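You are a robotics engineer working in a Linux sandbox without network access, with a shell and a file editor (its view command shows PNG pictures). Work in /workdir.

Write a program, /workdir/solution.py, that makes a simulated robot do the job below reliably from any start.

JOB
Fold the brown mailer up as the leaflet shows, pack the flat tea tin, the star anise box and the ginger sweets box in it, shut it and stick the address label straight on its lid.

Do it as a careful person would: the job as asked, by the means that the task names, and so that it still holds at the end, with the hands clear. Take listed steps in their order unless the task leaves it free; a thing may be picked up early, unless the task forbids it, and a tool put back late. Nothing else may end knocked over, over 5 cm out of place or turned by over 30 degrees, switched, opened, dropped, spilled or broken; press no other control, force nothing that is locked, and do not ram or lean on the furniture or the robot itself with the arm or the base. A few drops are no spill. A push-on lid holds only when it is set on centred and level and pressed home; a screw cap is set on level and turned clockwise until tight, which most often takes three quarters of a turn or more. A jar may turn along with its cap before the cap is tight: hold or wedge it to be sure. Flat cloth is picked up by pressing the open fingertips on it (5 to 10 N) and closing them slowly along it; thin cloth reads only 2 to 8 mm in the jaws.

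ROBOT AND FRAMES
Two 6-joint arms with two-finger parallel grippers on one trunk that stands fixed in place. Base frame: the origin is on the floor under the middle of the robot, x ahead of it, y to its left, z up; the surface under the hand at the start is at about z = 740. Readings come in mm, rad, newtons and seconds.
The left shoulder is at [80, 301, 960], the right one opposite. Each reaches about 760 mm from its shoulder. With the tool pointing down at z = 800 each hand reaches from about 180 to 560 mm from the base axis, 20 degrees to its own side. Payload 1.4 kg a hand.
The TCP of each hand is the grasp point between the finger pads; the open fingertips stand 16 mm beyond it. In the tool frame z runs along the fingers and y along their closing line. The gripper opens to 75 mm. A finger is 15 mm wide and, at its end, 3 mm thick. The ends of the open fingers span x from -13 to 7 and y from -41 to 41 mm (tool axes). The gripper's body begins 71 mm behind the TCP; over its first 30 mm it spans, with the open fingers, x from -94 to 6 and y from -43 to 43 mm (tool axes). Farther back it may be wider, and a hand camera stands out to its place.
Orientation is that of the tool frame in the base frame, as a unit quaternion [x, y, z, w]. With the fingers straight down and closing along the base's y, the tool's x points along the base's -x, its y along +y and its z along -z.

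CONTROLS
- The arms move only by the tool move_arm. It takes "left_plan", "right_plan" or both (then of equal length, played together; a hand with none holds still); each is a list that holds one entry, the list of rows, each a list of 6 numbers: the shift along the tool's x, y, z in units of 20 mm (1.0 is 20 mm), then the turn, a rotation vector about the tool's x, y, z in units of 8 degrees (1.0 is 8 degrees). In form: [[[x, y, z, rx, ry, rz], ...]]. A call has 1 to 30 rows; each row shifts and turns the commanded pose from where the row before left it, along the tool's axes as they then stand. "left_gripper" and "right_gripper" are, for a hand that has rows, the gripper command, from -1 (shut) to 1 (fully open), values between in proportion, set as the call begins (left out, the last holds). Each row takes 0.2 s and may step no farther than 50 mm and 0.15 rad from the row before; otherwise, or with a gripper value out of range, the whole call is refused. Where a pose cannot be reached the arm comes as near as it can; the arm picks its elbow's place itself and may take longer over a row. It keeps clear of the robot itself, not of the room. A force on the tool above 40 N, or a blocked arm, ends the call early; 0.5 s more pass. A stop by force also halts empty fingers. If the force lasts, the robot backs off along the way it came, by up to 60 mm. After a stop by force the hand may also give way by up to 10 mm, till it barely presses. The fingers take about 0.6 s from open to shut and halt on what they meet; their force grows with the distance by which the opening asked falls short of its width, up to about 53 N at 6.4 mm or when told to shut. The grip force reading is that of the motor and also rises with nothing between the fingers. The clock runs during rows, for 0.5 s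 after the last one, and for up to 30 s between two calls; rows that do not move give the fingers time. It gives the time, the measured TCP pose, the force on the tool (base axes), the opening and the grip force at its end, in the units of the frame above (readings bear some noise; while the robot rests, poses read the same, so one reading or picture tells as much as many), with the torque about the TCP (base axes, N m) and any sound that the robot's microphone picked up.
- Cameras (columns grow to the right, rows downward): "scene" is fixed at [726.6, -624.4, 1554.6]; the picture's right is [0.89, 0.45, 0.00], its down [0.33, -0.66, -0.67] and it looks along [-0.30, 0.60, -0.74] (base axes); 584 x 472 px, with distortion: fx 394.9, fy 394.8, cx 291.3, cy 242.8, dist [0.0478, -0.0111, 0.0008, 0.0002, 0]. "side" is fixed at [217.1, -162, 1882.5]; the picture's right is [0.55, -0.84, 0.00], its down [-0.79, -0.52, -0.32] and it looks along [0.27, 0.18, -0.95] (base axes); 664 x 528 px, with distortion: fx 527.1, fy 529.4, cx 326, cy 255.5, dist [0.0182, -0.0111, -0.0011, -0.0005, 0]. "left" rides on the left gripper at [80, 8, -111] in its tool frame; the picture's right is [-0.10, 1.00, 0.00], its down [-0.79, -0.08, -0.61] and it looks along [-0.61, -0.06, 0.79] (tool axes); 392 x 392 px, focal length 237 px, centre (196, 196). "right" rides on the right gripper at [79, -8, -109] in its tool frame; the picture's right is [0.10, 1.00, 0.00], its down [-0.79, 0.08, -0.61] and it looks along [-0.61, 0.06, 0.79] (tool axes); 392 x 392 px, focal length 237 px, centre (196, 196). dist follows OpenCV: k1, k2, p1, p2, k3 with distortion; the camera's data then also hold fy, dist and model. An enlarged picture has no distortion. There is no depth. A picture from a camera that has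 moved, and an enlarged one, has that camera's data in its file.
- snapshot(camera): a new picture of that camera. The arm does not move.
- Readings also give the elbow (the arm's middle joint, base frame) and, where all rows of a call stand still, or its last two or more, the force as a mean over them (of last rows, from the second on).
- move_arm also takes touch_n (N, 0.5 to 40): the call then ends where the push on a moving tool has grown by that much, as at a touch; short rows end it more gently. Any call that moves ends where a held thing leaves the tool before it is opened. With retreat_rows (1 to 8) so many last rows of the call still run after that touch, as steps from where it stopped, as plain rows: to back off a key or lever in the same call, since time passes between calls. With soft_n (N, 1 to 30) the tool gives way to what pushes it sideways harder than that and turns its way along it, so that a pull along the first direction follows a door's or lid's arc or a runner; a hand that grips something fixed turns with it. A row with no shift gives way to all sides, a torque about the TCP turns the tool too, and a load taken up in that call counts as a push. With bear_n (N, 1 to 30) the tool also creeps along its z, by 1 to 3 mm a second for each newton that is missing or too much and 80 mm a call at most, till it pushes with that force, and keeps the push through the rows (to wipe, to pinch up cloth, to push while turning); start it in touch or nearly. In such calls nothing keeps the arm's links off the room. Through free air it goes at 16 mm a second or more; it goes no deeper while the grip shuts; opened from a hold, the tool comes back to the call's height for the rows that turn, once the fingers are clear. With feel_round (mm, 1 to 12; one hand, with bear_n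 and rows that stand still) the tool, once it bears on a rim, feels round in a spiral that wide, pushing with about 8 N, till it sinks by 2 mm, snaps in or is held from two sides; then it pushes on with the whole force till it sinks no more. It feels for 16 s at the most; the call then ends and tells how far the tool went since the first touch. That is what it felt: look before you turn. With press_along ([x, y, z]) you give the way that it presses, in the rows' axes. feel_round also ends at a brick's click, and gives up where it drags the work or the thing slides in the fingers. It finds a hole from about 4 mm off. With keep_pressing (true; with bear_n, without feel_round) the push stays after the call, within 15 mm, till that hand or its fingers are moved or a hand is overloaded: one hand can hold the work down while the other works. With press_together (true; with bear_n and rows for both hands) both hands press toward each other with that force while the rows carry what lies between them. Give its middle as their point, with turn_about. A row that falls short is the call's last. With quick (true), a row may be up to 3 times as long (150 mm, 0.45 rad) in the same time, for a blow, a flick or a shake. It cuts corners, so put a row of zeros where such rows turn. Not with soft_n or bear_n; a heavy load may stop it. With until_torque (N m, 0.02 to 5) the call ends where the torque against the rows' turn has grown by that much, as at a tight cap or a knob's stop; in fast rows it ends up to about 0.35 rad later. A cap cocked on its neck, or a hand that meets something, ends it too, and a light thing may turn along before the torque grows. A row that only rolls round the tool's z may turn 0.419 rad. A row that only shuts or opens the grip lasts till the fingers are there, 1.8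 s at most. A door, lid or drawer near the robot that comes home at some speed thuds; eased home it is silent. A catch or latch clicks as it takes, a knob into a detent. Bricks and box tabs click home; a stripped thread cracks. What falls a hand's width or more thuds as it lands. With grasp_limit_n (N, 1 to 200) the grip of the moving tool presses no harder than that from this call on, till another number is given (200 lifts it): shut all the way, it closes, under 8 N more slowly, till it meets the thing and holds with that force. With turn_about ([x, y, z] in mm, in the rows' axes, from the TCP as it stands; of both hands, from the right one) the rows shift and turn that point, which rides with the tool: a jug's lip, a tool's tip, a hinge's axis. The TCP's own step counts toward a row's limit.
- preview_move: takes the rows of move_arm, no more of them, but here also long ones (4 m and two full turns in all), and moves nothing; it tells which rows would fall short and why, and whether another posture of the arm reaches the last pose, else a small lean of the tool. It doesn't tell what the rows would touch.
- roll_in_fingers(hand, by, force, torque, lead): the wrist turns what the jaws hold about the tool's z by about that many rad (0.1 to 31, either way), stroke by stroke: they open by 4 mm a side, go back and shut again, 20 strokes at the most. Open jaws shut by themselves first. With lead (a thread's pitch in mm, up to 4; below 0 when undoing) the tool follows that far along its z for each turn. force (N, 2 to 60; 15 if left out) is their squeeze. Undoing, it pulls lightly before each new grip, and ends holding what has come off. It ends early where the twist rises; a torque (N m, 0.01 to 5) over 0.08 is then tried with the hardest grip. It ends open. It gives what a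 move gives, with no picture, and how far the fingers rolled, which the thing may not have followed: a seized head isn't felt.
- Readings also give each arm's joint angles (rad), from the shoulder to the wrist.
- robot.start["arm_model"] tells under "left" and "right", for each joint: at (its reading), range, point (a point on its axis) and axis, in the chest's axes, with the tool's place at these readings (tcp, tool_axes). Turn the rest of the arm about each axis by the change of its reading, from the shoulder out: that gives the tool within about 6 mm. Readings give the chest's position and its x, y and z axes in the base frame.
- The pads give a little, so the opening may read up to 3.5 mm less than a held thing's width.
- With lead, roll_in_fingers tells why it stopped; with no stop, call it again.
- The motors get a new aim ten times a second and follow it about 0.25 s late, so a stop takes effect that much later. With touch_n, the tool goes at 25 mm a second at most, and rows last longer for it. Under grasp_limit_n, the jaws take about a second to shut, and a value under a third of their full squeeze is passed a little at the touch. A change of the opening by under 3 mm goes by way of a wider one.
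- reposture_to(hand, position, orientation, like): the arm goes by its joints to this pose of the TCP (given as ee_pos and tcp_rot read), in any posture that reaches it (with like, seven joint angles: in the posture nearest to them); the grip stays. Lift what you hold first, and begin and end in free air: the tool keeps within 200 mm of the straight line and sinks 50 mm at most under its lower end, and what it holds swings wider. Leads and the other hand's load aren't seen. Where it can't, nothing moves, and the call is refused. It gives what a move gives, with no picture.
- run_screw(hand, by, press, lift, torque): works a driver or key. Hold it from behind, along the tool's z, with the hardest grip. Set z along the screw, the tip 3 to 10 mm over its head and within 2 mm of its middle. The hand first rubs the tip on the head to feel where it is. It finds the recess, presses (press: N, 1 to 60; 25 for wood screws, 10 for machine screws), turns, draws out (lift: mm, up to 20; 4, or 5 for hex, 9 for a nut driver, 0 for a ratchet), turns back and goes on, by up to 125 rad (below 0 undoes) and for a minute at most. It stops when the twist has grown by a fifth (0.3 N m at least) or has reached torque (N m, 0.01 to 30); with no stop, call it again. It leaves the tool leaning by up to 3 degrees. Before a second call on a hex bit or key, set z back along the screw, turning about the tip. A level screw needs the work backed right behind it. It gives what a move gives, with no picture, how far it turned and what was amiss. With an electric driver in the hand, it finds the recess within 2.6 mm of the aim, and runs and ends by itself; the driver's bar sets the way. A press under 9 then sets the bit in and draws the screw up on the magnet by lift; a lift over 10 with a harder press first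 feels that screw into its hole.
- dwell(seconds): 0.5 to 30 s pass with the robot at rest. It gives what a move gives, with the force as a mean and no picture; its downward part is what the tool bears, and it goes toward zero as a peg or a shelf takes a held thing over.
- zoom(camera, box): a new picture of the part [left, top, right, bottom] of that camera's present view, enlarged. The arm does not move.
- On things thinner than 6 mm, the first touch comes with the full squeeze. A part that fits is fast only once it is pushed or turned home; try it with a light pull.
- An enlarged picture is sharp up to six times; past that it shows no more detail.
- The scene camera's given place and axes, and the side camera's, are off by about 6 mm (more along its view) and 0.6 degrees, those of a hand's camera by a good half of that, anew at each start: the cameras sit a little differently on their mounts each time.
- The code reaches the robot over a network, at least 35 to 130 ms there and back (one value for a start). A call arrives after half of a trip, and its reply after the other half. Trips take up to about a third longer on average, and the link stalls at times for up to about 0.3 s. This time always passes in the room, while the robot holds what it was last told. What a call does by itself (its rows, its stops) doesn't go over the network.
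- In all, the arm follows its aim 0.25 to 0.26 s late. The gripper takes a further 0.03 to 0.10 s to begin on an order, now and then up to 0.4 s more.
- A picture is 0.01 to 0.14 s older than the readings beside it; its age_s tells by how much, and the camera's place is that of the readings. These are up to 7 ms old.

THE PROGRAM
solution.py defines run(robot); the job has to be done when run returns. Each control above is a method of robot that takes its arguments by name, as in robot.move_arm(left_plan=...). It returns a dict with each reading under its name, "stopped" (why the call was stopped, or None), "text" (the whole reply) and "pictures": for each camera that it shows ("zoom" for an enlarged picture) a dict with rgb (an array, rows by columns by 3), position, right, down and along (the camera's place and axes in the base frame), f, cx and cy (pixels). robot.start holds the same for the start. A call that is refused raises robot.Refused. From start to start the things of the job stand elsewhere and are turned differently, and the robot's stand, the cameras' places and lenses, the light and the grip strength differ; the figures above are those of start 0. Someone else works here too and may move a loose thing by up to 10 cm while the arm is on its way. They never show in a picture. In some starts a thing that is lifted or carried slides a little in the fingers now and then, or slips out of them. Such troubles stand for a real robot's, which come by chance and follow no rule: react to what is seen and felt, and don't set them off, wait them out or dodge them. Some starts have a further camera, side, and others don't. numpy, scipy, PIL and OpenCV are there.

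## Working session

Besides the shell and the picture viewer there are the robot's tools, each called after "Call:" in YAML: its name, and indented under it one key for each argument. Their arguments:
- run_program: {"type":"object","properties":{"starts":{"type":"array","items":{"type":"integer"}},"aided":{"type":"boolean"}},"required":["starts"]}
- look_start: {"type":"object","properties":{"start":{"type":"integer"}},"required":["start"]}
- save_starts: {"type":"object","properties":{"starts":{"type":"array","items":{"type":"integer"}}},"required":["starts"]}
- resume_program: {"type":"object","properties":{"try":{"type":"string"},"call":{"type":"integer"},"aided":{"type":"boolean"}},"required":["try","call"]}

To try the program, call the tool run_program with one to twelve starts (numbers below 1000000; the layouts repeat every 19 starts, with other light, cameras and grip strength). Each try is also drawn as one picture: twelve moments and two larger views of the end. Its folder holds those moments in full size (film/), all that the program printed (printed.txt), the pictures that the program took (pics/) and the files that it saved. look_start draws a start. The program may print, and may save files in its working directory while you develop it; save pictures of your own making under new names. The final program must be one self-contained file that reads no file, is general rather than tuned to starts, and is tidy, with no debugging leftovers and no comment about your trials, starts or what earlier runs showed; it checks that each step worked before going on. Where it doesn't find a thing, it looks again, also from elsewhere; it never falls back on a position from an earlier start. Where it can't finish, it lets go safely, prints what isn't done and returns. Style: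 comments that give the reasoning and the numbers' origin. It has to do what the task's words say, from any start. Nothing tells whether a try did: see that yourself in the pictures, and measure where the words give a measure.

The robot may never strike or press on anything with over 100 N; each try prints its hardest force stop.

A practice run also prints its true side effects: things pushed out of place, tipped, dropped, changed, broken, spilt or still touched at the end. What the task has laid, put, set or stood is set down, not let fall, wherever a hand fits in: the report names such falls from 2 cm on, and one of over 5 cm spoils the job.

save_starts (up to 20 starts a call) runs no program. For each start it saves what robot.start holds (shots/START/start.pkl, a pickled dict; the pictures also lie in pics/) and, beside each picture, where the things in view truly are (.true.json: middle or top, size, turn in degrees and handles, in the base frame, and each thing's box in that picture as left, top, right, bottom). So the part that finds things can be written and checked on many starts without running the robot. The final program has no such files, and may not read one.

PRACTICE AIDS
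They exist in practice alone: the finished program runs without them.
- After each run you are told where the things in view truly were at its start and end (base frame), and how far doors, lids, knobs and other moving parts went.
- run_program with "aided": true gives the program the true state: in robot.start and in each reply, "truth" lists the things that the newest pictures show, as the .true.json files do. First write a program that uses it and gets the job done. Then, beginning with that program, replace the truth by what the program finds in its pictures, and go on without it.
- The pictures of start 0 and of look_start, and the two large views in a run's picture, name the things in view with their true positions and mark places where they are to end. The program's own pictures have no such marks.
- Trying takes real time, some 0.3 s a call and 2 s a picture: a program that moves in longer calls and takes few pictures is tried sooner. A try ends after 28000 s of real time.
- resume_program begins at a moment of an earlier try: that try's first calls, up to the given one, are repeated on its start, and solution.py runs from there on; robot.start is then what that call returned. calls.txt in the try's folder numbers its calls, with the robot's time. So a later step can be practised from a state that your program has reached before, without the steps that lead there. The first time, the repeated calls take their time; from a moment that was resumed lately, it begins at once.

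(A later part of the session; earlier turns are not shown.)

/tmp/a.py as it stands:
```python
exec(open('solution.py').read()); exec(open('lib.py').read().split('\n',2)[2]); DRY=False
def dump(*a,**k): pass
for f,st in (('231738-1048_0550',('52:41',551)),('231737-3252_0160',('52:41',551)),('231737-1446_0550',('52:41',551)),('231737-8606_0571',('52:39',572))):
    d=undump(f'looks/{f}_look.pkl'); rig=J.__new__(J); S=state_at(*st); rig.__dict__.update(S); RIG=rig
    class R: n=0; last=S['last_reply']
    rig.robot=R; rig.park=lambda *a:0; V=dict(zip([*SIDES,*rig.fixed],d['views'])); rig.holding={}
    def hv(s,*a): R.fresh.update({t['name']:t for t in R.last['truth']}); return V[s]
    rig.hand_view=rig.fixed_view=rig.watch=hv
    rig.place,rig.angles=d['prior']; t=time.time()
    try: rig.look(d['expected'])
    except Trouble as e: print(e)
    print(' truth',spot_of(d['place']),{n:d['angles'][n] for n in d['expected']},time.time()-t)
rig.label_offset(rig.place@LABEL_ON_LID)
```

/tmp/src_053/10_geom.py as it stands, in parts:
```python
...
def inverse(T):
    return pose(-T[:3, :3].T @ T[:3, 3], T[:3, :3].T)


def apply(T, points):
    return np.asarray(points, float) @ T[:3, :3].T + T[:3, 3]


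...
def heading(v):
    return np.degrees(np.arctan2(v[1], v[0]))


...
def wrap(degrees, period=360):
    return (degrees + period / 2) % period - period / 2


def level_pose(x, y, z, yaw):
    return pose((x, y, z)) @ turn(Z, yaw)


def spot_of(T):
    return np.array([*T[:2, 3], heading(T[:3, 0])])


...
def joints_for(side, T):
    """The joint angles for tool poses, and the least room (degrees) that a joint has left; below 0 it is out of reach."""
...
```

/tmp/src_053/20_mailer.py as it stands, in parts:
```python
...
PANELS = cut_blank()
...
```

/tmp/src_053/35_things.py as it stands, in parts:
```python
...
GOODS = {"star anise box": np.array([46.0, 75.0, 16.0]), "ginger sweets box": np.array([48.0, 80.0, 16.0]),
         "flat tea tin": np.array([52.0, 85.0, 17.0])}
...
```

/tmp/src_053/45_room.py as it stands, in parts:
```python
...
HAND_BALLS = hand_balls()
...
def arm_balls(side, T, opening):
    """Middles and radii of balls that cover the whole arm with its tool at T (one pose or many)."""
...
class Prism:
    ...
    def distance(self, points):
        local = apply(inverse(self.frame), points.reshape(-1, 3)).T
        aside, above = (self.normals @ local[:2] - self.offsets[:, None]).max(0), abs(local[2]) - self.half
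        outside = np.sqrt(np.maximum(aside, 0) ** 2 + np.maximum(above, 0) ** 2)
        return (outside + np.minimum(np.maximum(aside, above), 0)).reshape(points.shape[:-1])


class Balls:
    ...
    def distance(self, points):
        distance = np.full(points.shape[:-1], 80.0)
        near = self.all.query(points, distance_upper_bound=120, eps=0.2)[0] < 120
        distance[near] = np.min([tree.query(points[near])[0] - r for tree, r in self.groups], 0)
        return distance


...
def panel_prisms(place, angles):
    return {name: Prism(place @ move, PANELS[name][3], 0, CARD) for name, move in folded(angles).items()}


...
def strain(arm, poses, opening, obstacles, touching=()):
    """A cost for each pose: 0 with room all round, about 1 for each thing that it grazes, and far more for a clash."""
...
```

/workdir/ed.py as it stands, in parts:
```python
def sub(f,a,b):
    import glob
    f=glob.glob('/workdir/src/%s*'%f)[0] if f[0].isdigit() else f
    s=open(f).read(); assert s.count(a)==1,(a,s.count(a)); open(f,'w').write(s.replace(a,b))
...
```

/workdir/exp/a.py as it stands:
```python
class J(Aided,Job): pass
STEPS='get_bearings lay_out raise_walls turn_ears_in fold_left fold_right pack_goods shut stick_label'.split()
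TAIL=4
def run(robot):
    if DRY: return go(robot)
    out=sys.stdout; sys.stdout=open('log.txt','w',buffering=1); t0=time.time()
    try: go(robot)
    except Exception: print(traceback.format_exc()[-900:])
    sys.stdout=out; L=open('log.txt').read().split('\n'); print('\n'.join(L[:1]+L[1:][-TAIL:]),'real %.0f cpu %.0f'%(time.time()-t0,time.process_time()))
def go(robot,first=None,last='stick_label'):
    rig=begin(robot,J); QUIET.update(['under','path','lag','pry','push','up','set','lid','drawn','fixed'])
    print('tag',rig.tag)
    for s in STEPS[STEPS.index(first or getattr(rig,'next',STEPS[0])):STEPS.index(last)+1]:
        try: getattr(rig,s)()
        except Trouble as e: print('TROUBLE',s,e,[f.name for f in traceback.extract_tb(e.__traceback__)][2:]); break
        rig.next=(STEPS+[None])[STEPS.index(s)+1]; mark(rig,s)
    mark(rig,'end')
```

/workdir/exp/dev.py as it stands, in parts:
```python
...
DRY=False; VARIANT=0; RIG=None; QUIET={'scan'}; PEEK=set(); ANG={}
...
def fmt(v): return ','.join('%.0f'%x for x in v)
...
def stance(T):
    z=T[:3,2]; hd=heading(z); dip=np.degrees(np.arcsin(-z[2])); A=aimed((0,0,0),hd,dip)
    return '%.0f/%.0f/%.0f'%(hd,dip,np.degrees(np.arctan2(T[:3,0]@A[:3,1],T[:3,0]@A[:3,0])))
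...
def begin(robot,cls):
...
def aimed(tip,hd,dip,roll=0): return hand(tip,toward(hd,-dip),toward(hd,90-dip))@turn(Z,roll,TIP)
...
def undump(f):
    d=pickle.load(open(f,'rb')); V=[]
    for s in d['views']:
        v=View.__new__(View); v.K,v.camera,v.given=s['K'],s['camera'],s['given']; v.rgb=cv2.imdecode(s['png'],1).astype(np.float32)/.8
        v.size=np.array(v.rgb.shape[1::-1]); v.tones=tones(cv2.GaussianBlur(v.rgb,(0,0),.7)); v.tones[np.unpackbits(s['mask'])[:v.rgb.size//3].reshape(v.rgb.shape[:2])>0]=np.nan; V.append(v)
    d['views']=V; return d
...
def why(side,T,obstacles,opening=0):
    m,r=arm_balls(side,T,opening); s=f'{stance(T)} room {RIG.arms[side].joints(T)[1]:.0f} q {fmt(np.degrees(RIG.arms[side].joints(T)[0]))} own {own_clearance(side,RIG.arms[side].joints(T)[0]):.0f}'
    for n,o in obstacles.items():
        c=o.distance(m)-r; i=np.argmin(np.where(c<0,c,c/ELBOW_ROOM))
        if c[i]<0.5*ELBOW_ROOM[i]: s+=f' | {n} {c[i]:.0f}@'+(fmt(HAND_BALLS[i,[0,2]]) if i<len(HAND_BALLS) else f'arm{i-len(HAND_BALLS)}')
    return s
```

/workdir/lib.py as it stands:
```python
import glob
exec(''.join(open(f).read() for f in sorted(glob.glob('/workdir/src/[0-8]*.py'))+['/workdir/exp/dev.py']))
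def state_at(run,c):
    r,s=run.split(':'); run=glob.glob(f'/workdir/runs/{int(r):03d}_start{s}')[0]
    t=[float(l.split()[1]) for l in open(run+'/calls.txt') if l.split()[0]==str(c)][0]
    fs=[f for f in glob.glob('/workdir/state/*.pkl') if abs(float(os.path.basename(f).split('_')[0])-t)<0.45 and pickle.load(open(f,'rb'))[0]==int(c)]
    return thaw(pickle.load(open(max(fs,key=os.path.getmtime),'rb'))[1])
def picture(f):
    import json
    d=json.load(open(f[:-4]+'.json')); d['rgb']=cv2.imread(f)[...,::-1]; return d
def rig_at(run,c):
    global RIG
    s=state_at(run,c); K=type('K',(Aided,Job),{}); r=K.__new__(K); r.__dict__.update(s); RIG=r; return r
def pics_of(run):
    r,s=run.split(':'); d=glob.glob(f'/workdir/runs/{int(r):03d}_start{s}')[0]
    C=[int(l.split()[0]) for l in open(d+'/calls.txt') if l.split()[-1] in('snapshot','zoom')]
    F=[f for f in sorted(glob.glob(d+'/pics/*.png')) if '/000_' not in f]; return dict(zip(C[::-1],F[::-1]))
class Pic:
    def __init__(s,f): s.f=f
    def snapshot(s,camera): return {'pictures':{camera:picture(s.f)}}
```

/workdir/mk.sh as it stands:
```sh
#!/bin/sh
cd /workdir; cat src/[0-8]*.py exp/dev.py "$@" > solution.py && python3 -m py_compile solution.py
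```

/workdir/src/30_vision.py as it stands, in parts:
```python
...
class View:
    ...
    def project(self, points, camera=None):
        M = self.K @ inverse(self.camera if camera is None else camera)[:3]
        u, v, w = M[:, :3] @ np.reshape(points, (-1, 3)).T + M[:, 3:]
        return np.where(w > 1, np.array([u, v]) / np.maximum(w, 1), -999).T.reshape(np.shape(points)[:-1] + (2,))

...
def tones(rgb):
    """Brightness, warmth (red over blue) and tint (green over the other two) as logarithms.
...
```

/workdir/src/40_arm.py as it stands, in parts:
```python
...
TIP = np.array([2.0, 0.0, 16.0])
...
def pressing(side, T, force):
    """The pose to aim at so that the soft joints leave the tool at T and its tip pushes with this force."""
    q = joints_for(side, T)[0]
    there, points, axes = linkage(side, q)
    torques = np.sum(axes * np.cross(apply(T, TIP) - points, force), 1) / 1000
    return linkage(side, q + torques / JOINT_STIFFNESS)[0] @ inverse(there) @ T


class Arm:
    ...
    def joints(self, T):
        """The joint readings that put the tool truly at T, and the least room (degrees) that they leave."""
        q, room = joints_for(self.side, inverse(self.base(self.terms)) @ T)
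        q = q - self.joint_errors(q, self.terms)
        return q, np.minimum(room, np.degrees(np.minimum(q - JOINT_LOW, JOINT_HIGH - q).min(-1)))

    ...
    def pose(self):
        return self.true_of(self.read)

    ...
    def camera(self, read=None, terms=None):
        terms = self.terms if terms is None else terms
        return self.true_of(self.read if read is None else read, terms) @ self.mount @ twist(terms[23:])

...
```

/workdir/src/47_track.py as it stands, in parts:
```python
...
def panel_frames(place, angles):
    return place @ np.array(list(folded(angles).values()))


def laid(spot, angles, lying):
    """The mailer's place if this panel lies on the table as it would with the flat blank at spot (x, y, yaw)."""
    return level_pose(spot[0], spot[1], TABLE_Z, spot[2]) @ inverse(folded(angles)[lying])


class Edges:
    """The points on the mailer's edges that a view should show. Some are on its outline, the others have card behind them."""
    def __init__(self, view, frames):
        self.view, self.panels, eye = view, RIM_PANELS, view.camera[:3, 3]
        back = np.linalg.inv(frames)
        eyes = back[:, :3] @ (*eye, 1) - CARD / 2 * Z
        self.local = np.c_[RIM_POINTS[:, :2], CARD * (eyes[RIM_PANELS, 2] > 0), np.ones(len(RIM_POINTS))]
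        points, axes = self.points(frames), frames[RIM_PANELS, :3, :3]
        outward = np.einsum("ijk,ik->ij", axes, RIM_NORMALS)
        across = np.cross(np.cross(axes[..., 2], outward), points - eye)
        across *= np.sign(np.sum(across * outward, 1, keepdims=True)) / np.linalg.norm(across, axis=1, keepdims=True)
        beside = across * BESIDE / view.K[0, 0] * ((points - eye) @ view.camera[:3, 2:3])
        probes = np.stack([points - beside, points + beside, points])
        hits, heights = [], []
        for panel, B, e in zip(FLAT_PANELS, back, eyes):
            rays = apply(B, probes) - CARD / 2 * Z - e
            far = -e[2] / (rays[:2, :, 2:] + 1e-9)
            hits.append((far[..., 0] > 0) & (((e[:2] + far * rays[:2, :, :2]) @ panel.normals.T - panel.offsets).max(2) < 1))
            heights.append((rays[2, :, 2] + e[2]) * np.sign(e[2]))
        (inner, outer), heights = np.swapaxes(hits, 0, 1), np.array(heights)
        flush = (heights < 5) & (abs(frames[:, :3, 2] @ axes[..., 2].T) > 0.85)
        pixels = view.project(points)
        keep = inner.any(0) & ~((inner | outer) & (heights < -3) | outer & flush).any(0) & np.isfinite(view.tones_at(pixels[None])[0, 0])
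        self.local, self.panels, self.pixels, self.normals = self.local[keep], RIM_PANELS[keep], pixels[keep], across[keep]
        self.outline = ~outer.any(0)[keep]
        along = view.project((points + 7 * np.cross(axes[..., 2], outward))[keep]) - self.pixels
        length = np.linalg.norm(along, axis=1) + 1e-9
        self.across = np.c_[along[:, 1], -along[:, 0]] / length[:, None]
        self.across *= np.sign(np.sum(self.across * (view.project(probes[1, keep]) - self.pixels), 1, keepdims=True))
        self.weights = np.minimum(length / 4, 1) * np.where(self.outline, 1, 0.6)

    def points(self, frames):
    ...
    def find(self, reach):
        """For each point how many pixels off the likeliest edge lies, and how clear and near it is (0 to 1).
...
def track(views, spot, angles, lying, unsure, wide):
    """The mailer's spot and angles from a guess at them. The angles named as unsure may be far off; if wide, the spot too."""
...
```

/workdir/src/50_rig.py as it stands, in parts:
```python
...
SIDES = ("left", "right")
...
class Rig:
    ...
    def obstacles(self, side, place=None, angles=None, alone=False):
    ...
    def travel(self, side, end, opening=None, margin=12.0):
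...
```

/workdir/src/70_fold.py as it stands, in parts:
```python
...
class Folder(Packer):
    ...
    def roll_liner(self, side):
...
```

```bash
cd /workdir && cat > /tmp/c.py <<'E'
exec(open('lib.py').read())
for run,c0 in(('55:74',323),('55:61',288),('55:73',336),('55:63',341),('55:72',363),('55:65',327)):
    r0=rig_at(run,c0-2); ang=dict(r0.angles); print(run,'est wing %.0f lid %.0f back %.0f'%(ang['left wing'],ang['lid'],ang['back']),'true',[r0.ANG[n] for n in('left wing','lid','back')])
    for c in range(c0-2,c0+7):
        r=rig_at(run,c); a=r.arms['left']; m,rad=arm_balls('left',a.pose,a.opening); P=panel_prisms(r0.place,{**ang,**r0.ANG}); s=''
        for n in('left wing','lid'):
            d=P[n].distance(m)-rad; i=d.argmin(); s+=f' {n} {d[i]:.0f}@'+(fmt(HAND_BALLS[i,:3]) if i<len(HAND_BALLS) else f'arm{i-len(HAND_BALLS)}')
        B=inverse(r0.place)@a.pose
        if run in('55:74','55:72') or c<c0+1: print('  ',c,'tip',fmt(apply(B,TIP)),'z',fmt(B[:3,2]*100),'x',fmt(B[:3,0]*100),s,r.ANG['left wing'],'q',fmt(np.degrees(a.joints(a.pose)[0])))
E
python3 /tmp/c.py
```

```text
55:74 est wing 15 lid 3 back 87 true [15.7, 4.2, 86.5]
   321 tip -227,-17,43 z 71,52,-47 x 43,-85,-29  left wing 105@-3,-2,14 lid 149@-3,-2,14 15.7 q 38,30,142,-7,-62,-5
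   322 tip -121,-3,95 z 55,54,-64 x 36,-84,-41  left wing 31@-52,-10,-41 lid 62@-13,-3,2 76.8 q 6,4,151,-17,-32,26
   323 tip -99,-9,96 z 57,52,-63 x 36,-85,-38  left wing 34@-80,-12,-54 lid 54@-80,-12,-54 45.5 q 3,5,152,-20,-31,31
   324 tip -82,-9,87 z 47,52,-71 x 29,-85,-44  left wing 27@-80,-12,-54 lid 30@-80,-12,-54 45.5 q -6,5,148,-15,-19,31
   325 tip -75,-9,76 z 41,52,-75 x 25,-85,-46  left wing 18@-80,12,-54 lid 25@-80,-12,-54 45.5 q -11,7,147,-13,-13,31
   326 tip -74,-9,62 z 31,53,-79 x 20,-85,-49  left wing 13@-80,12,-54 lid 25@-80,-12,-54 45.5 q -15,9,145,-11,-5,31
   327 tip -77,-9,53 z 18,53,-83 x 11,-85,-52  left wing 9@-80,12,-54 lid 26@-80,-12,-54 45.4 q -20,12,141,-5,4,29
   328 tip -79,-6,51 z 1,53,-85 x 0,-85,-53  left wing 11@-80,12,-54 lid 23@-80,-12,-54 45.4 q -25,15,134,4,16,29
   329 tip -72,-7,49 z 1,53,-85 x 1,-85,-53  left wing 15@-80,12,-54 lid 24@-80,-12,-54 45.4 q -26,16,133,4,16,30
55:61 est wing 10 lid 5 back 86 true [10.4, 5.2, 85.8]
   286 tip -222,-12,49 z 64,63,-44 x 52,-78,-35  left wing 99@-3,-2,14 lid 142@4,-2,14 10.4 q 43,25,152,-22,-64,3
   287 tip -118,2,100 z 51,63,-58 x 42,-77,-48  left wing 41@-37,-8,-28 lid 57@-3,-2,14 12.9 q 8,-3,161,-30,-32,34
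   288 tip -97,-2,98 z 54,61,-58 x 41,-79,-45  left wing 42@-52,-10,-41 lid 57@-27,-6,-16 12.9 q 3,-2,161,-32,-30,37
55:73 est wing 12 lid 1 back 86 true [11.8, 1.5, 86.6]
   334 tip -225,-16,45 z 70,53,-48 x 43,-85,-30  left wing 104@-3,-2,14 lid 146@-3,-2,14 11.8 q 37,29,142,-6,-59,-9
   335 tip -117,-5,97 z 56,54,-63 x 36,-84,-40  left wing 38@-52,-10,-41 lid 64@-13,-3,2 11.0 q 6,4,152,-17,-32,22
   336 tip -97,-8,96 z 58,52,-63 x 35,-86,-38  left wing 36@-80,-12,-54 lid 55@-80,-12,-54 11.0 q 2,5,152,-19,-30,26
55:63 est wing 8 lid 3 back 86 true [8.4, 3.3, 85.9]
   339 tip -225,-18,41 z 70,54,-47 x 44,-84,-30  left wing 109@-3,-2,14 lid 148@-3,-2,14 8.4 q 35,28,149,-19,-58,5
   340 tip -119,-7,96 z 56,54,-63 x 36,-84,-40  left wing 43@-52,-10,-41 lid 67@-13,-3,2 8.4 q 1,2,155,-22,-27,35
   341 tip -98,-10,93 z 58,52,-63 x 36,-85,-38  left wing 37@-80,-12,-54 lid 57@-80,-12,-54 8.4 q -3,4,155,-25,-26,38
55:72 est wing 8 lid 2 back 86 true [9.4, 1.4, 86.3]
   361 tip -222,-4,51 z 75,43,-51 x 35,-90,-24  left wing 94@-19,-5,-6 lid 138@-3,-2,14 9.4 q 42,30,134,16,-61,-19
   362 tip -114,6,99 z 60,43,-67 x 28,-90,-32  left wing 24@-52,-10,-41 lid 51@-27,-6,-16 9.4 q 12,3,147,-4,-40,19
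   363 tip -97,3,98 z 61,42,-67 x 28,-91,-31  left wing 25@-52,-10,-41 lid 42@-80,-12,-54 9.4 q 8,3,149,-8,-39,23
   364 tip -81,3,87 z 50,41,-76 x 23,-91,-34  left wing 12@-80,-12,-54 lid 14@-80,-12,-54 9.4 q -1,3,146,-5,-27,26
   365 tip -75,2,76 z 42,42,-80 x 20,-91,-37  left wing 7@-80,-12,-54 lid 8@-80,-12,-54 9.4 q -6,4,146,-5,-20,27
   366 tip -74,3,62 z 33,42,-85 x 16,-91,-39  left wing -1@-80,12,-54 lid 6@-80,-12,-54 9.4 q -10,7,144,-4,-12,28
   367 tip -81,2,52 z 16,42,-89 x 11,-91,-40  left wing -3@-80,12,-54 lid 5@-80,-12,-54 19.6 q -15,9,140,2,-0,29
   368 tip -90,-2,48 z -5,40,-91 x 3,-91,-41  left wing 2@-80,12,-54 lid 6@-80,-12,-54 36.4 q -21,13,134,12,12,31
   369 tip -78,-10,46 z -3,41,-91 x 2,-91,-41  left wing 13@-80,12,-54 lid 16@-80,-12,-54 62.9 q -24,13,135,11,12,33
55:65 est wing 8 lid 4 back 86 true [8.0, 4.3, 86.2]
   325 tip -225,-17,51 z 70,53,-48 x 44,-85,-29  left wing 103@-3,-2,14 lid 146@-3,-2,14 8.0 q 38,27,143,-4,-60,-2
   326 tip -118,-4,100 z 56,53,-64 x 36,-85,-39  left wing 38@-52,-10,-41 lid 61@-13,-3,2 10.7 q 7,3,151,-14,-33,29
   327 tip -99,-8,98 z 58,52,-63 x 36,-85,-38  left wing 38@-80,-12,-54 lid 53@-80,-12,-54 10.7 q 3,3,152,-18,-31,33
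```

```bash
cd /workdir && cat > /tmp/d.py <<'E'
exec(open('lib.py').read())
import sys
r=rig_at('55:72',355); r.angles.update(back=86,lid=2); r.angles['left wall']=41
print({n:fmt(spot_of(T)) for n,T in r.things.items()})
for h in SIDES: print(h,fmt(np.degrees(r.arms[h].terms[:6])*10),fmt(r.arms[h].terms[18:21]))
def best(side,ways,opening,what,touching=(),extra=0.0,states=None):
    ways=np.array(ways)
    costs=np.array([strain(r.arms[side],ways[:,k],opening,r.obstacles(side,*s),touching) for k,s in enumerate(states)])
    ch=[(y, lean, flip) for y in (-16, -6, 4) for lean in (18, 25, 32, 39) for flip in (1, -1)]
    for i,c in enumerate(ch):
        k=costs[:,i].argmax()
        if c[2]<0: print(c,fmt(np.minimum(costs[:,i],99)),why(side,ways[i,k],r.obstacles(side,*states[k]),opening))
    sys.exit()
r.best=best
r.roll_liner('left')
E
python3 /tmp/d.py
```

```text
{'feeder': '534,-298,-93', 'leaflet': '698,-334,-90', 'flat tea tin': '360,439,115', 'star anise box': '601,380,99', 'ginger sweets box': '490,442,108'}
left -12,3,-2,21,27,6 36,-11,-3
right -9,4,4,-4,7,-6 22,-7,1
(-16, 18, -1) 7,0,0,0,0,0,1,2,2 -59/33/102 room 29 q 38,33,130,24,-59,-24 own 5 | left liner -3@2,-6
(-16, 25, -1) 16,3,0,0,0,0,0,0,0 -51/31/106 room 27 q 40,29,139,11,-61,-17 own -4 | left liner -3@2,-6
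(-16, 32, -1) 24,14,0,0,0,0,0,0,0 -43/29/110 room 25 q 42,26,147,-6,-63,-9 own -12 | left liner -3@2,-6
(-16, 39, -1) 28,20,8,7,3,1,0,0,0 -36/26/113 room 19 q 43,26,156,-26,-64,1 own -14 | slab 6@80,-111 | left liner -5@1,-16
(-6, 18, -1) 0,0,0,0,1,3,7,10,12 9/72/-180 room 46 q -20,15,129,18,6,29 own 55 | lid 3@-80,-54 | flap -4@arm0 | left liner -0@4,14 | left wing -3@-80,-54
(-6, 25, -1) 7,0,0,0,0,0,1,1,1 -51/31/106 room 27 q 39,30,137,10,-61,-15 own 6 | left liner -3@2,-6
(-6, 32, -1) 14,4,0,0,0,0,0,0,0 -43/29/110 room 25 q 41,27,146,-7,-63,-7 own -2 | left liner -3@2,-6
(-6, 39, -1) 20,10,0,0,0,0,0,0,0 -36/26/113 room 21 q 42,27,154,-28,-63,3 own -7 | left liner -5@1,-16
(4, 18, -1) 0,0,0,0,3,20,30,40,49 9/72/-180 room 48 q -19,17,127,18,6,28 own 65 | lid -7@-80,-54 | flap -14@arm0 | left liner -0@4,14 | left wing -13@-80,-54
(4, 25, -1) 0,0,0,0,0,2,4,7,5 -15/62/153 room 35 q -15,9,140,1,-2,27 own 50 | lid 5@-80,-54 | left liner -1@4,14 | left wing -4@-80,-54
(4, 32, -1) 4,0,0,0,0,0,0,1,0 -43/29/110 room 26 q 40,28,144,-9,-62,-4 own 8 | left liner -3@2,-6
(4, 39, -1) 11,1,0,0,0,0,0,0,0 -36/26/113 room 22 q 41,28,153,-29,-63,6 own 2 | left liner -5@1,-16
```

```bash
cd /workdir && for s in 58 70 63; do echo "=== $s"; sed -n '/== pack_goods/,/== shut/p' runs/055_start$s/log.txt | cut -c1-175 | sed -n '/look bend/,$p' | head -16; done
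```

```text
=== 58
#504 look bend_f: 401,104,-74 sh 71 back=81 lid=-3 flap=54 RFear=84/90 LFear=85/90
#507 swept: box 405,122,742 y-74 flap=85 lid=0 |l tip -2,76,189 err 1,1,2 F 0,2,4 op 62.6
#509 swept: flap=124 lid=-4 |l tip -2,75,160 err 1,-5,6 F -1,-4,2 op 62.6
#511 swept: flap=132 lid=1 |l tip -2,55,150 err 2,5,4 F -2,-5,3 op 42.2
#517 look wedged: 400,104,-74 sh 72 lid=5/0 flap=131 RFear=85
#519 swept: back=91 flap=136 lid=21 |l tip -1,12,132 err 6,9,7 F 1,4,4 op 41.8
#521 swept: flap=138 Lwing=88 lid=55 Rwing=88 |l tip -0,-12,94 err 5,8,11 F 2,2,1 op 42.2
#523 swept: flap=123 |l tip 0,-17,101 err 6,13,10 F -2,-2,3 op 51.0
#525 swept: box 404,121,741 y-73 flap=95 lid=60 |l tip 1,-28,99 err 6,12,7 F -1,1,4 op 68.7
#535 look tuck: 397,104,-74 sh 69 back=91 lid=51 flap=73 RFear=85/90 RBear=86 LFear=85/90 LBear=85 Lliner=103/98
    r hold the front wall cost max 80.3 at 1, mean 79.2
TROUBLE shut the right hand has no room to hold the front wall ['ensure', 'close_lid', 'grip_front', 'best', 'checked']
#536 == end t=1224: box 403,122,741 y-73 back=91 flap=72 front=89 LBear=90 LFear=90 Lliner=98 Lrim=81 Lwall=90 Lwing=88 lid=51 RBear=90 RFear=90 Rliner=99 Rrim=81 Rwall=90 Rwi
=== 70
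#472 look bend_f: 405,108,-74 sh 71 back=82 lid=-3 flap=56 Rwall=85/90 LFear=83/90
#475 swept: box 405,106,741 y-74 flap=85 lid=3 |l tip -2,71,188 err 2,0,1 F 2,4,3 op 62.4
#477 swept: flap=124 lid=-1 |l tip -1,69,157 err 3,-7,3 F -1,-3,3 op 62.7
#479 swept: flap=137 lid=4 |l tip -0,50,146 err 3,4,1 F 2,6,3 op 38.9
#485 look wedged: 405,108,-74 sh 71 lid=6 flap=133 RFear=84 Rwing=91
#487 swept: back=91 flap=136 lid=23 |l tip -1,10,128 err 6,9,5 F 2,6,2 op 42.2
#489 swept: box 404,106,741 y-74 flap=138 Lwing=88 lid=57 |l tip 0,-14,91 err 6,8,9 F -1,2,4 op 42.2
#491 swept: box 401,104,741 y-74 flap=124 lid=58 |l tip 2,-22,96 err 8,10,7 F -1,-2,2 op 51.5
#493 swept: box 399,102,741 y-74 flap=106 |l tip 3,-29,96 err 8,13,6 F -2,-1,3 op 68.3
#503 look tuck: 397,105,-74 sh 68 back=91 lid=78 flap=100 RFear=84/90 RBear=85 LFear=83/90 LBear=86
    r hold the front wall cost max 113.2 at 0, mean 90.2
TROUBLE shut the right hand has no room to hold the front wall ['ensure', 'close_lid', 'grip_front', 'best', 'checked']
#504 == end t=1165: box 398,103,741 y-74 back=91 flap=100 front=90 LBear=90 LFear=90 Lliner=98 Lrim=82 Lwall=90 Lwing=89 lid=78 RBear=90 RFear=90 Rliner=98 Rrim=81 Rwall=90 Rw
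=== 63
#519 look bend_f: 409,108,-73 sh 64 ERR -1,2,-0 front=97/90 back=84 lid=-0 flap=53 LBear=82
#522 swept: box 400,81,741 y-73 flap=86 lid=2 |l tip -1,61,192 err 2,2,3 F 2,4,2 op 61.3
#524 swept: flap=123 |l tip -3,62,160 err 0,-4,3 F 0,-0,4 op 61.3
#526 swept: box 399,81,741 y-73 flap=133 lid=6 |l tip 0,46,148 err 3,4,2 F -2,-1,2 op 42.0
#532 look wedged: 407,107,-73 sh 67 front=92 lid=6 flap=132 Rwing=89
#534 swept: back=91 flap=135 lid=26 |l tip -1,7,128 err 6,9,5 F 2,4,4 op 41.9
#536 swept: Lwing=89 lid=59 |l tip -1,-16,91 err 4,7,10 F -1,1,5 op 42.1
#538 swept: box 400,81,741 y-73 flap=116 lid=62 |l tip -0,-24,94 err 5,10,7 F -2,-1,3 op 51.1
#540 swept: box 398,80,741 y-73 flap=106 lid=64 |l tip 1,-32,95 err 6,12,6 F -0,1,3 op 68.4
#550 look tuck: 404,107,-73 sh 70 back=91 lid=87 flap=90 LFear=85/90 LBear=84/90
#551 == shut t=1218: box 396,82,741 y-73 flap=93
```

```bash
cd /workdir && cat > ang.py <<'E'
"""ang.py RUN:START FIRST LAST side names..."""
exec(open('lib.py').read())
run,a,b,side=sys.argv[1:5]
for c in range(int(a),int(b)+1):
    try: r=rig_at(run,c)
    except Exception: continue
    A=r.arms[side]; B=inverse(r.place)
    print(c,[r.ANG.get(n) for n in sys.argv[5:]],'tip',fmt(apply(B@A.pose,TIP)),'err',fmt(apply(B@A.pose,TIP)-apply(B@A.goal,TIP)),'F',fmt(B[:3,:3]@A.force),'op',A.opening)
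E
for x in "70 493 500" "63 540 547"; do set -- $x; python3 ang.py 55:$1 $2 $3 left back lid flap front; done; grep -h "look tuck" runs/05[2345]_*/log.txt | cut -c1-100; grep -iE "tin|anise|ginger|mailer:" runs/055_start70/printed.txt | head; sed -n '/== fold_right/,/== pack_goods/p' runs/055_start70/log.txt | cut -c1-150 | tail -8
```

```text
493 [91.1, 58.8, 106.1, 89.5] tip 3,-29,96 err 8,13,6 F -2,-1,3 op 68.3
494 [91.1, 65.9, 105.1, 89.5] tip 3,-30,89 err 9,14,7 F 1,3,4 op 68.3
495 [91.1, 73.6, 104.6, 89.5] tip 4,-31,82 err 10,13,8 F -1,-0,6 op 68.6
496 [91.1, 80.3, 99.3, 89.5] tip 0,-33,76 err 20,18,12 F 1,2,6 op 68.6
497 [91.1, 80.8, 98.8, 89.5] tip 0,-33,76 err 20,18,12 F 1,1,4 op 68.6
498 [91.1, 77.8, 99.8, 89.5] tip -0,-38,147 err -0,1,-3 F 0,0,-1 op 68.0
499 [91.1, 77.8, 99.8, 89.5] tip -177,-57,241 err 1,1,-1 F -0,1,2 op 0.0
540 [91.1, 63.9, 105.5, 89.5] tip 1,-32,95 err 6,12,6 F -0,1,3 op 68.4
541 [91.1, 72.2, 102.8, 89.4] tip 0,-35,87 err 6,10,7 F 0,1,5 op 68.2
542 [91.1, 82.6, 96.3, 89.4] tip 0,-38,77 err 5,8,5 F -0,1,5 op 68.2
543 [91.1, 85.9, 93.6, 89.4] tip -3,-41,74 err 14,12,9 F 3,3,4 op 68.4
544 [91.1, 86.2, 93.3, 89.4] tip -3,-41,74 err 14,12,9 F 2,2,3 op 68.4
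545 [91.1, 86.3, 93.2, 89.4] tip 1,-39,148 err 1,2,1 F -2,-2,-2 op 68.2
546 [91.1, 86.3, 93.2, 89.4] tip -179,-56,243 err 1,2,2 F 2,1,1 op 0.0
#667 look tuck: 420,104,-84 sh 76 back=89 lid=94 flap=82 RBear=82 LFear=82/90
#554 look tuck: 410,101,-89 sh 73 back=90 lid=90 flap=85 Lrim=82/93 Lliner=98/86
#530 look tuck: 396,107,-77 sh 64 back=91 lid=91 flap=85
#522 look tuck: 410,112,-80 sh 69 back=92 lid=86 flap=88
#589 look tuck: 425,105,-83 sh 71 back=89 lid=92 flap=83 Lrim=82/93 Lliner=99/86
#535 look tuck: 397,104,-74 sh 69 back=91 lid=51 flap=73 RFear=85/90 RBear=86 LFear=85/90 LBear=85 L
#550 look tuck: 404,107,-73 sh 70 back=91 lid=87 flap=90 LFear=85/90 LBear=84/90
#536 look tuck: 391,109,-73 sh 72 back=91 lid=92 flap=85 RFear=86 RBear=85 LFear=85/90 LBear=84/90
#503 look tuck: 397,105,-74 sh 68 back=91 lid=78 flap=100 RFear=84/90 RBear=85 LFear=83/90 LBear=86
#519 look tuck: 391,107,-73 sh 69 back=91 lid=86 flap=90 RBear=86 LBear=85/90
#403 look transf: 399,106,-73 sh 68 RFear=83
    found star a err 0,-0,-0 sh 57
    found ginger err 1,-0,0 sh 96
#412 gripped: |l tip -229,255,27 err 2,-1,-4 F 0,0,-3 op 47.5
#417 look transf: 399,106,-73 sh 69 RFear=83
    found ginger err 2,0,-0 sh 61
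#426 look pack_g: 399,106,-74 sh 71 RFear=84 LFear=82/90 LBear=82/90
#427 == pack_goods t=992:
```

```bash
cd /workdir && tail -14 runs/055_start64/log.txt | cut -c1-170; head -1 runs/055_start64/log.txt; echo; cat runs/055_start68/log.txt | cut -c1-170 | head -40; cat tt.py
```

```text
#259 pinch: box 408,97,742 y-81 Rliner=1 Rwall=13 |r tip 30,-58,36 err 0,1,0 F -1,3,0 op 2.4
#262 look grip_f: 410,102,-82 sh 81 front=93 RFear=87
#265 swept: box 406,95,742 y-82 LBear=144 Lwing=16 |l tip -61,39,35 err -3,-3,-1 F -1,-2,2
#271 look crease: 409,100,-82 sh 79 LBear=88
#274 swept: box 410,95,742 y-82 LFear=148 |l tip -61,-33,28 err -1,1,-2 F 0,0,-3
#280 look crease: 412,101,-82 sh 78 LFear=-0/88
#283 swept: box 409,96,742 y-82 LFear=142 |l tip -61,-33,28 err -2,1,-1 F -2,5,-3
#289 look crease: 411,100,-82 sh 81 LFear=-0/88
#292 swept: LFear=144 |l tip -60,-33,29 err -1,1,-1 F 0,0,-1
#298 look crease: 411,100,-82 sh 80 ERR 2,0,-0 LFear=-0/88
#301 swept: box 408,96,742 y-82 LFear=145 |l tip -61,-33,27 err -2,1,-2 F -0,3,-2
#307 look crease: 411,101,-82 sh 79 LFear=-0/88
TROUBLE turn_ears_in the left front ear would not stay folded ['fold_ears', 'ensure']
#308 == end t=849: box 408,96,742 y-82 back=76 front=90 LBear=84 LFear=88 Lwing=16 RBear=82 RFear=89 Rwall=12
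tag 232059-4971

tag 232058-1121
    blank [27.8 35.3]
offset 2,4 -0.0
    found star a err -0,-2,-0 sh 23,84,72,54
    found ginger err 1,-2,-1 sh 59,82,34,64
    found flat t err 1,-2,0 sh 58,67,8,79
    found feeder err 1,-0,0 sh 80,69,90,96
    found leafle at 735,-323,-87 sh 41,1,23,37
#85 look get_be: 461,95,-119 sh 81
#86 == get_bearings t=188: box 459,90,742 y-118
  #89 stopped in row 6 (left hand): the force on the tool passed its limit at 40 N
#90 resync: |l tip -172,-215,251 err -1,3,6 F -2,3,2
    found ginger err 4,1,2 sh 69
    found ginger err 2,1,2 sh 68
    found ginger err 1,2,2 sh 69
    found ginger err 2,2,2 sh 69
    found ginger err 0,1,2 sh 68
    found ginger err 1,1,1 sh 68
    found ginger err 1,1,1 sh 69
TROUBLE lay_out the ginger sweets box could not be picked up ['clear_table', 'transfer', 'take']
#123 == end t=318: box 459,90,742 y-118
"""tt.py [-h|-s] files: tracker on dumps; -h hand cams only, -s hand + scene"""
import sys,os; os.environ['OMP_NUM_THREADS']='1'
exec(open('/workdir/lib.py').read()); cv2.setNumThreads(1)
mode=[a for a in sys.argv[1:] if a[0]=='-']; SC={}
def note(l,*a):
    if l=='scan': SC[a[0]]=a[1:]
def usable(d):
    V=d['views']; V=[v for v,h in zip(V,SIDES) if h not in d['holding']]+V[2:2 if '-h' in mode else 3 if '-s' in mode else 9]
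    return V
if __name__=='__main__':
  E=[]
  for f in sys.argv[1:]:
    if f[0]=='-': continue
    d=undump(f); V=usable(d)
    if d['who']=='fold_back' or len(d['holding'])==2 or (d['tilt'] or 0)>2: continue
    P,A=d['prior']; t0=time.time(); SC.clear()
    A={**dict.fromkeys(list(PANELS)[1:],0.),**{k:np.float64(v) for k,v in A.items()}}; spot,ang,sh=track(V,spot_of(P),A,d.get('lying','floor'),dict(d['expected']),'-w' in mode)
    D=inverse(d['place'])@laid(spot,{},'floor'); e=np.r_[D[:2,3],heading(D[:3,0])]; E.append(e)
    bad=' '.join(f"{short(n)}={ang[n]:.0f}/{d['angles'][n]:.0f}{'' if n in d['fresh'] else '?'}" for n in ang if abs(ang[n]-d['angles'][n])>(3.5 if 'ear' not in n else 8) or (n in d['expected'] and '-q' not in mode))
    if '-q' not in mode or bad or abs(e).max()>2.5 or sh<.55: print(f[13:-9],d['who'][:6],'prior %.0f/%.0f'%gap(P,d['place']),'err',e,'sh %.2f'%sh,bad,'%.0fs'%(time.time()-t0),flush=True)
  print(len(E),'rms',np.sqrt(np.mean(np.square(E),0)),'mean',np.mean(E,0))
```

```bash
cd /workdir && cat > ov.py <<'E'
"""ov.py lookfile name=angle... : views with the model's edges (green = truth, red = with the changed angles)"""
import sys,os
exec(open('/workdir/lib.py').read()); SC={}
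def note(l,*a):
    if l=='scan': SC[a[0]]=a[1:]
d=undump(sys.argv[1]); V=d['views']; P,A=d['prior']
spot,ang,sh=track(V,spot_of(P),dict(A),d['lying'],dict(d['expected']),False)
for n in d['expected']: print(n,' '.join('%.0f:%.0f'%(a,s-max(SC[n][1])) for a,s in zip(*SC[n])))
alt={k:float(v) for k,v in (x.replace('_',' ').split('=') for x in sys.argv[2:])}; tr={**ang,**{k:d['angles'][k] for k in alt}}; ims=[]
for v in V:
    im=np.clip(v.rgb,0,255).astype(np.uint8)[...,::-1].copy(); im[np.isnan(v.tones[...,0])]//=2
    E=[Edges(v,panel_frames(laid(spot,a,d['lying']),a)) for a in (tr,{**ang,**alt})]
    print([round(e.find(4)[2],1) for e in E])
    px=v.project(apply(laid(spot,{},'floor'),(0,0,40))); h=int(v.K[0,0]*190/np.linalg.norm(v.camera[:3,3]-P[:3,3])); s=520/(2*h)
    M=np.array([[s,0,260-s*px[0]],[0,s,260-s*px[1]]]); im=cv2.warpAffine(im,M,(520,520),flags=cv2.INTER_CUBIC)
    for e,c in zip(E,((0,255,0),(0,0,255))):
        for p,k in zip(e.pixels,e.panels):
            if list(PANELS)[k] in alt: cv2.circle(im,tuple(int(x) for x in M@(*p,1)),1,c,-1)
    ims.append(im)
cv2.imwrite('v/ov.png',np.hstack(ims))
E
python3 ov.py looks/232059-4971_0280_look.pkl left_front_ear=0
```

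```text
left front ear -15:-73 -12:-57 -9:-38 -6:-12 -3:-3 0:0 3:-7 6:-12 9:-16 12:-18 15:-21 18:-22 21:-23 24:-22 27:-26 30:-25 33:-28 36:-28 39:-29 42:-29 45:-29 48:-29 51:-28 54:-29 57:-28 60:-28 63:-25 66:-22 69:-20 72:-20 75:-19 78:-17 81:-14 84:-9 87:-5 90:-4 93:-9 96:-12 99:-14 102:-16 105:-18 108:-21
[np.float64(100.0), np.float64(95.8)]
[np.float64(157.2), np.float64(164.1)]
[np.float64(142.8), np.float64(147.1)]
```

View /workdir/v/ov.png

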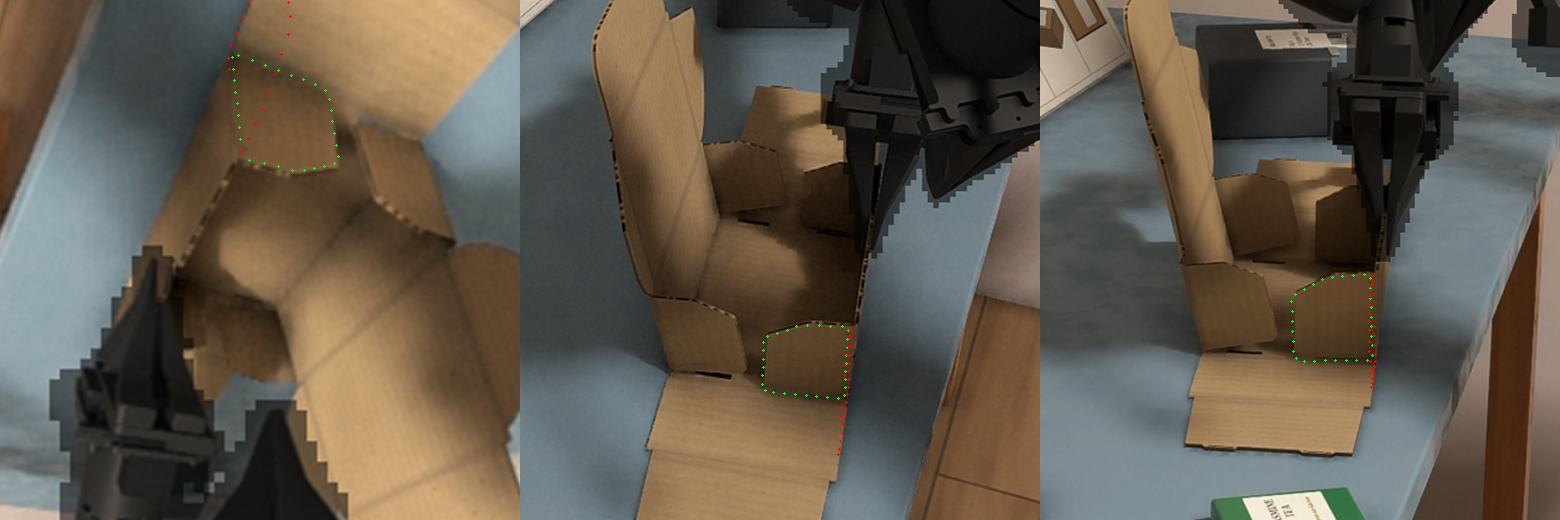

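```bash
cd /workdir && cat ed.py && cp -r src /tmp/src_055 && cat > /tmp/e.py <<'E'
from ed import *
sub('47','''        self.weights = np.minimum(length / 4, 1) * np.where(self.outline, 1, 0.6)
''','''        # Edges that fall on one line in the picture, as those of a panel seen edge on do, share their weight.
        apart = self.pixels[:, None] - self.pixels
        in_line = (abs(np.sum(apart * self.across, 2)) < 2.5) & (abs(self.across @ self.across.T) > 0.9)
        layers = np.sum(in_line * np.maximum(1 - abs(np.sum(apart * along, 2)) / length ** 2, 0), 1)
        self.weights = np.minimum(length / 4, 1) * np.where(self.outline, 1, 0.6) / np.maximum(layers, 1)
''')
E
PYTHONPATH=. python3 /tmp/e.py; python3 ov.py looks/232059-4971_0280_look.pkl left_front_ear=0; sed -n 86,100p runs/055_start68/calls.txt; python3 - <<'E'
exec(open('lib.py').read())
for c in range(87,99):
    try: r=rig_at('55:68',c)
    except Exception: continue
    a=r.arms['left']; print(c,fmt(apply(a.pose,TIP)),'goal',fmt(apply(a.goal,TIP)),stance(a.pose),fmt(np.degrees(joints_for('left',a.read)[0])),a.force,fmt(spot_of(r.things['ginger sweets box'])))
print({n:fmt(spot_of(T)) for n,T in r.things.items()},GOODS)
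E
```

```text
def sub(f,a,b):
    import glob
    f=glob.glob('/workdir/src/%s*'%f)[0] if f[0].isdigit() else f
    s=open(f).read(); assert s.count(a)==1,(a,s.count(a)); open(f,'w').write(s.replace(a,b))
def between(f,a,b,new):
    import glob
    f=glob.glob('/workdir/src/%s*'%f)[0] if f[0].isdigit() else f
    s=open(f).read(); i=s.index(a); j=s.index(b,i) if b else len(s); open(f,'w').write(s[:i]+new+s[j:])
left front ear -15:-61 -12:-46 -9:-34 -6:-20 -3:-18 0:-17 3:-20 6:-21 9:-21 12:-22 15:-22 18:-23 21:-23 24:-22 27:-24 30:-23 33:-24 36:-24 39:-25 42:-25 45:-25 48:-25 51:-24 54:-25 57:-24 60:-24 63:-21 66:-18 69:-16 72:-16 75:-15 78:-13 81:-10 84:-5 87:-1 90:0 93:-4 96:-7 99:-9 102:-12 105:-14 108:-17
[np.float64(78.1), np.float64(70.7)]
[np.float64(130.4), np.float64(126.7)]
[np.float64(126.0), np.float64(120.7)]
86 188.2 s dwell
87 195.1 s move_arm
88 197.8 s move_arm
89 199.6 s move_arm
90 205.0 s move_arm
91 205.8 s reposture_to
92 205.8 s snapshot
93 212.3 s move_arm
94 215.1 s move_arm
95 220.2 s move_arm
96 224.2 s move_arm
97 224.3 s snapshot
98 230.8 s move_arm
99 233.5 s move_arm
100 238.7 s move_arm
87 736,307,781 goal 737,306,781 -0/43/-180 1,72,44,17,-2,2 [-3.3  0.3  1.2] 763,325,150
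88 740,307,756 goal 716,306,731 -0/42/-180 1,75,44,13,-2,2 [1.6 0.1 8.4] 763,325,150
89 712,307,746 goal 712,307,746 -0/44/180 1,69,58,7,-2,2 [-1.3 -0.2  1. ] 643,325,150
90 430,327,743 goal 432,326,744 94/75/-0 -11,42,105,34,15,-77 [ 2.9 -0.2  0.2] 660,449,153
91 315,280,768 goal 314,280,769 -112/75/0 12,26,127,36,-12,47 [ 0.9 -0.1 -2.1] 675,57,174
93 340,442,793 goal 340,440,794 -154/75/-1 26,41,93,58,1,-3 [ 2.8  2.3 -1.9] 660,449,153
94 743,308,756 goal 720,307,731 -0/42/-165 -0,76,41,14,-1,-12 [-2.2  0.5  9.3] 766,328,153
95 621,307,780 goal 621,308,781 -0/43/-165 -0,45,98,-10,-1,-12 [-0.5  0.3 -1.6] 646,328,153
96 351,350,986 goal 351,350,985 -6/54/180 15,-19,120,45,-13,-14 [ 2.6 -0.7  1.3] 646,328,153
98 737,309,782 goal 739,308,781 0/43/-180 1,73,42,18,-2,2 [-11.2   1.6   0.5] 764,328,153
{'star anise box': '416,468,112', 'ginger sweets box': '764,328,153', 'flat tea tin': '572,397,111', 'feeder': '454,-260,-110', 'leaflet': '663,-323,-87'} {'star anise box': array([46., 75., 16.]), 'ginger sweets box': array([48., 80., 16.]), 'flat tea tin': array([52., 85., 17.])}
```

```bash
cd /workdir && (OMP_NUM_THREADS=1 python3 tt.py -q $(for s in 58 63 64 65 70 71; do t=$(head -1 runs/055_start$s/log.txt | cut -d' ' -f2); ls looks/${t}_*_look.pkl; done) > /tmp/tt_a.txt 2>&1 &) ; python3 - <<'E'
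exec(open('lib.py').read())
from tr import truth as tt
for i in range(19):
    T=tt(i); s=[]
    for n in GOODS:
        v=np.array(T[n]['centre'][:2])-(60,300); s.append('%s d%.0f a%.0f'%(n[:4],np.linalg.norm(v),wrap(T[n]['yaw']+90-heading(v),180)))
    print(i,fmt([*T['brown mailer']['centre'][:2],T['brown mailer']['yaw']]),' | '.join(s))
E
./mk.sh exp/a.py; OMP_NUM_THREADS=1 python3 dry2.py lay_out lay_out $(seq 0 18) 2>&1 | grep -E 'layout|drew|TROUB' | tr '\n' ' ' | sed 's/== /\n/g' | grep -E 'drew|TROU'
```

```text
0 465,142,118 star d324 a-20 | ging d522 a80 | flat d455 a-83
1 340,54,-105 star d348 a-48 | ging d474 a29 | flat d189 a-16
2 387,133,-91 star d580 a-41 | ging d556 a-85 | flat d465 a52
3 358,-37,-121 star d285 a-50 | ging d425 a10 | flat d612 a-64
4 428,95,-82 star d444 a51 | ging d479 a75 | flat d385 a85
5 351,77,-101 star d469 a-11 | ging d513 a39 | flat d304 a14
6 403,-96,-89 star d443 a8 | ging d454 a-9 | flat d307 a-9
7 458,29,-120 star d496 a3 | ging d615 a49 | flat d371 a-88
8 456,-78,-116 star d490 a-16 | ging d503 a60 | flat d392 a-84
9 420,-100,-52 star d391 a-50 | ging d461 a46 | flat d349 a-6
10 408,74,-109 star d525 a31 | ging d650 a19 | flat d336 a42
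11 459,90,-118 star d391 a-3 | ging d700 a59 | flat d518 a10
12 344,92,-97 star d398 a45 | ging d503 a-28 | flat d355 a88
13 415,121,-56 star d437 a11 | ging d397 a69 | flat d299 a7
14 430,-9,-54 star d589 a11 | ging d552 a21 | flat d355 a-17
15 434,121,-132 star d599 a-10 | ging d664 a48 | flat d416 a-33
16 362,-35,-116 star d247 a72 | ging d652 a-74 | flat d560 a-70
17 348,15,-107 star d501 a68 | ging d321 a44 | flat d198 a86
18 496,230,164 star d455 a82 | ging d503 a62 | flat d312 a18
layout 1 340,54 -105.0     drew flat 249,297 -> 323,525 
layout 11 459,90 -118.0     drew ging 760,323 -> 640,323 
layout 15 434,121 -132.0     drew ging 711,170 -> 672,178 
layout 16 362,-35 -116.0     drew ging 665,58 -> 545,266 
```

```bash
cd /workdir && cat > /tmp/f.py <<'E'
exec(open('lib.py').read()); import re
for s,name in ((72,'ginger sweets box'),(73,'ginger sweets box'),(58,'flat tea tin')):
    L=open(f'runs/055_start{s}/log.txt').read(); c0=int(re.search(r'#(\d+) == get_b',L)[1]); c1=int(re.search(r'#(\d+) == lay',L)[1]); print('==',s,c0,c1)
    for c in range(c0,c1):
        try: r=rig_at(f'55:{s}',c)
        except Exception: continue
        a=r.arms['left']; p=apply(a.pose,TIP)
        if a.opening<3 and 752<p[2]<762 and name in r.things: print(c,fmt(p),'goal',fmt(apply(a.goal,TIP)),stance(a.pose),a.force,fmt(spot_of(r.things[name])))
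E
OMP_NUM_THREADS=1 python3 /tmp/f.py
cat > exp/b.py <<'E'
def go(robot):
    rig=begin(robot,J); name='ginger sweets box'; side='left'
    def where():
        t=rig.robot.things.get(name); return rig.things[name] if DRY else rig.offset@level_pose(*t['centre'][:2],740,t['yaw'])
    for dip,roll,op,F in ((42,180,0,10),(42,180,0,20),(42,0,0,10),(42,90,0,10),(30,180,0,10),(42,180,24,10),(42,135,0,10)):
        T=where(); tip=apply(T,(11,27,16)) if T[0,1]<0 else apply(T,(-11,-27,16)); A=aimed(tip,0,dip,roll)
        if rig.arms[side].joints(A)[1]<0: A=aimed(tip,0,dip,-roll)
        if rig.arms[side].joints(A)[1]<0: print('skip',dip,roll); continue
        rig.travel(side,pose(25*Z)@A,opening=op)
        if not DRY: rig.robot.snapshot(camera='left')
        rig.go(side,A,pressing(side,A,-F*Z),step=6); s=f'{dip} {roll} {op} {F}:'
        for d in (0,10,20):
            rig.go(side,pressing(side,pose(-d*X)@A,-F*Z-3*X),step=5); a=rig.arms[side]
            s+=f' tip {fmt(apply(a.pose,TIP)-tip)} F {fmt(a.force)} box {fmt(spot_of(where())-spot_of(T))};'
        print(s); rig.go(side,pose((-20,0,0))@A,pose((-20,0,25))@A)
TAIL=12
E
./mk.sh exp/a.py exp/b.py && OMP_NUM_THREADS=1 python3 dry.py 55:68 86 | cut -c1-100
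```

```text
== 72 86 191
110 710,153,754 goal 691,156,735 -23/54/-165 [-1.3  0.4 13.7] 736,155,128
166 595,273,755 goal 596,272,755 -64/35/90 [-8.8 -3.4  2.4] 459,460,112
== 73 86 172
110 665,85,754 goal 647,93,737 -0/54/150 [-6.2  2.9 10.6] 675,57,174
111 552,293,759 goal 545,295,756 -0/52/150 [ 5.7 -0.6 -1.6] 675,57,174
== 58 86 155
88 250,289,758 goal 251,287,755 98/66/-165 [ 1.5 -0.6 15. ] 244,276,72
110 665,85,754 goal 647,93,737 -0/54/150 [-6.2  2.9 10.6] 543,378,99
42 180 0 10: tip -31,-0,-34 F 0,0,0 box 0,0,0; tip -42,-0,-33 F 0,0,0 box 0,0,0; tip -52,-0,-33 F 0,
42 180 0 20: tip -57,-0,-58 F 0,0,0 box 0,0,0; tip -68,-0,-57 F 0,0,0 box 0,0,0; tip -78,-0,-56 F 0,
skip 42 0
42 90 0 10: tip -31,0,-40 F 0,0,0 box 0,0,0; tip -41,0,-39 F 0,0,0 box 0,0,0; tip -51,0,-39 F 0,0,0 
30 180 0 10: tip -31,-0,-41 F 0,0,0 box 0,0,0; tip -41,-0,-40 F 0,0,0 box 0,0,0; tip -51,-0,-40 F 0,
42 180 24 10: tip -31,-0,-34 F 0,0,0 box 0,0,0; tip -42,-0,-33 F 0,0,0 box 0,0,0; tip -52,-0,-33 F 0
42 135 0 10: tip -31,1,-36 F 0,0,0 box 0,0,0; tip -42,1,-35 F 0,0,0 box 0,0,0; tip -52,1,-35 F 0,0,0
dry ok: 36 calls, 67 s, cpu 1
```

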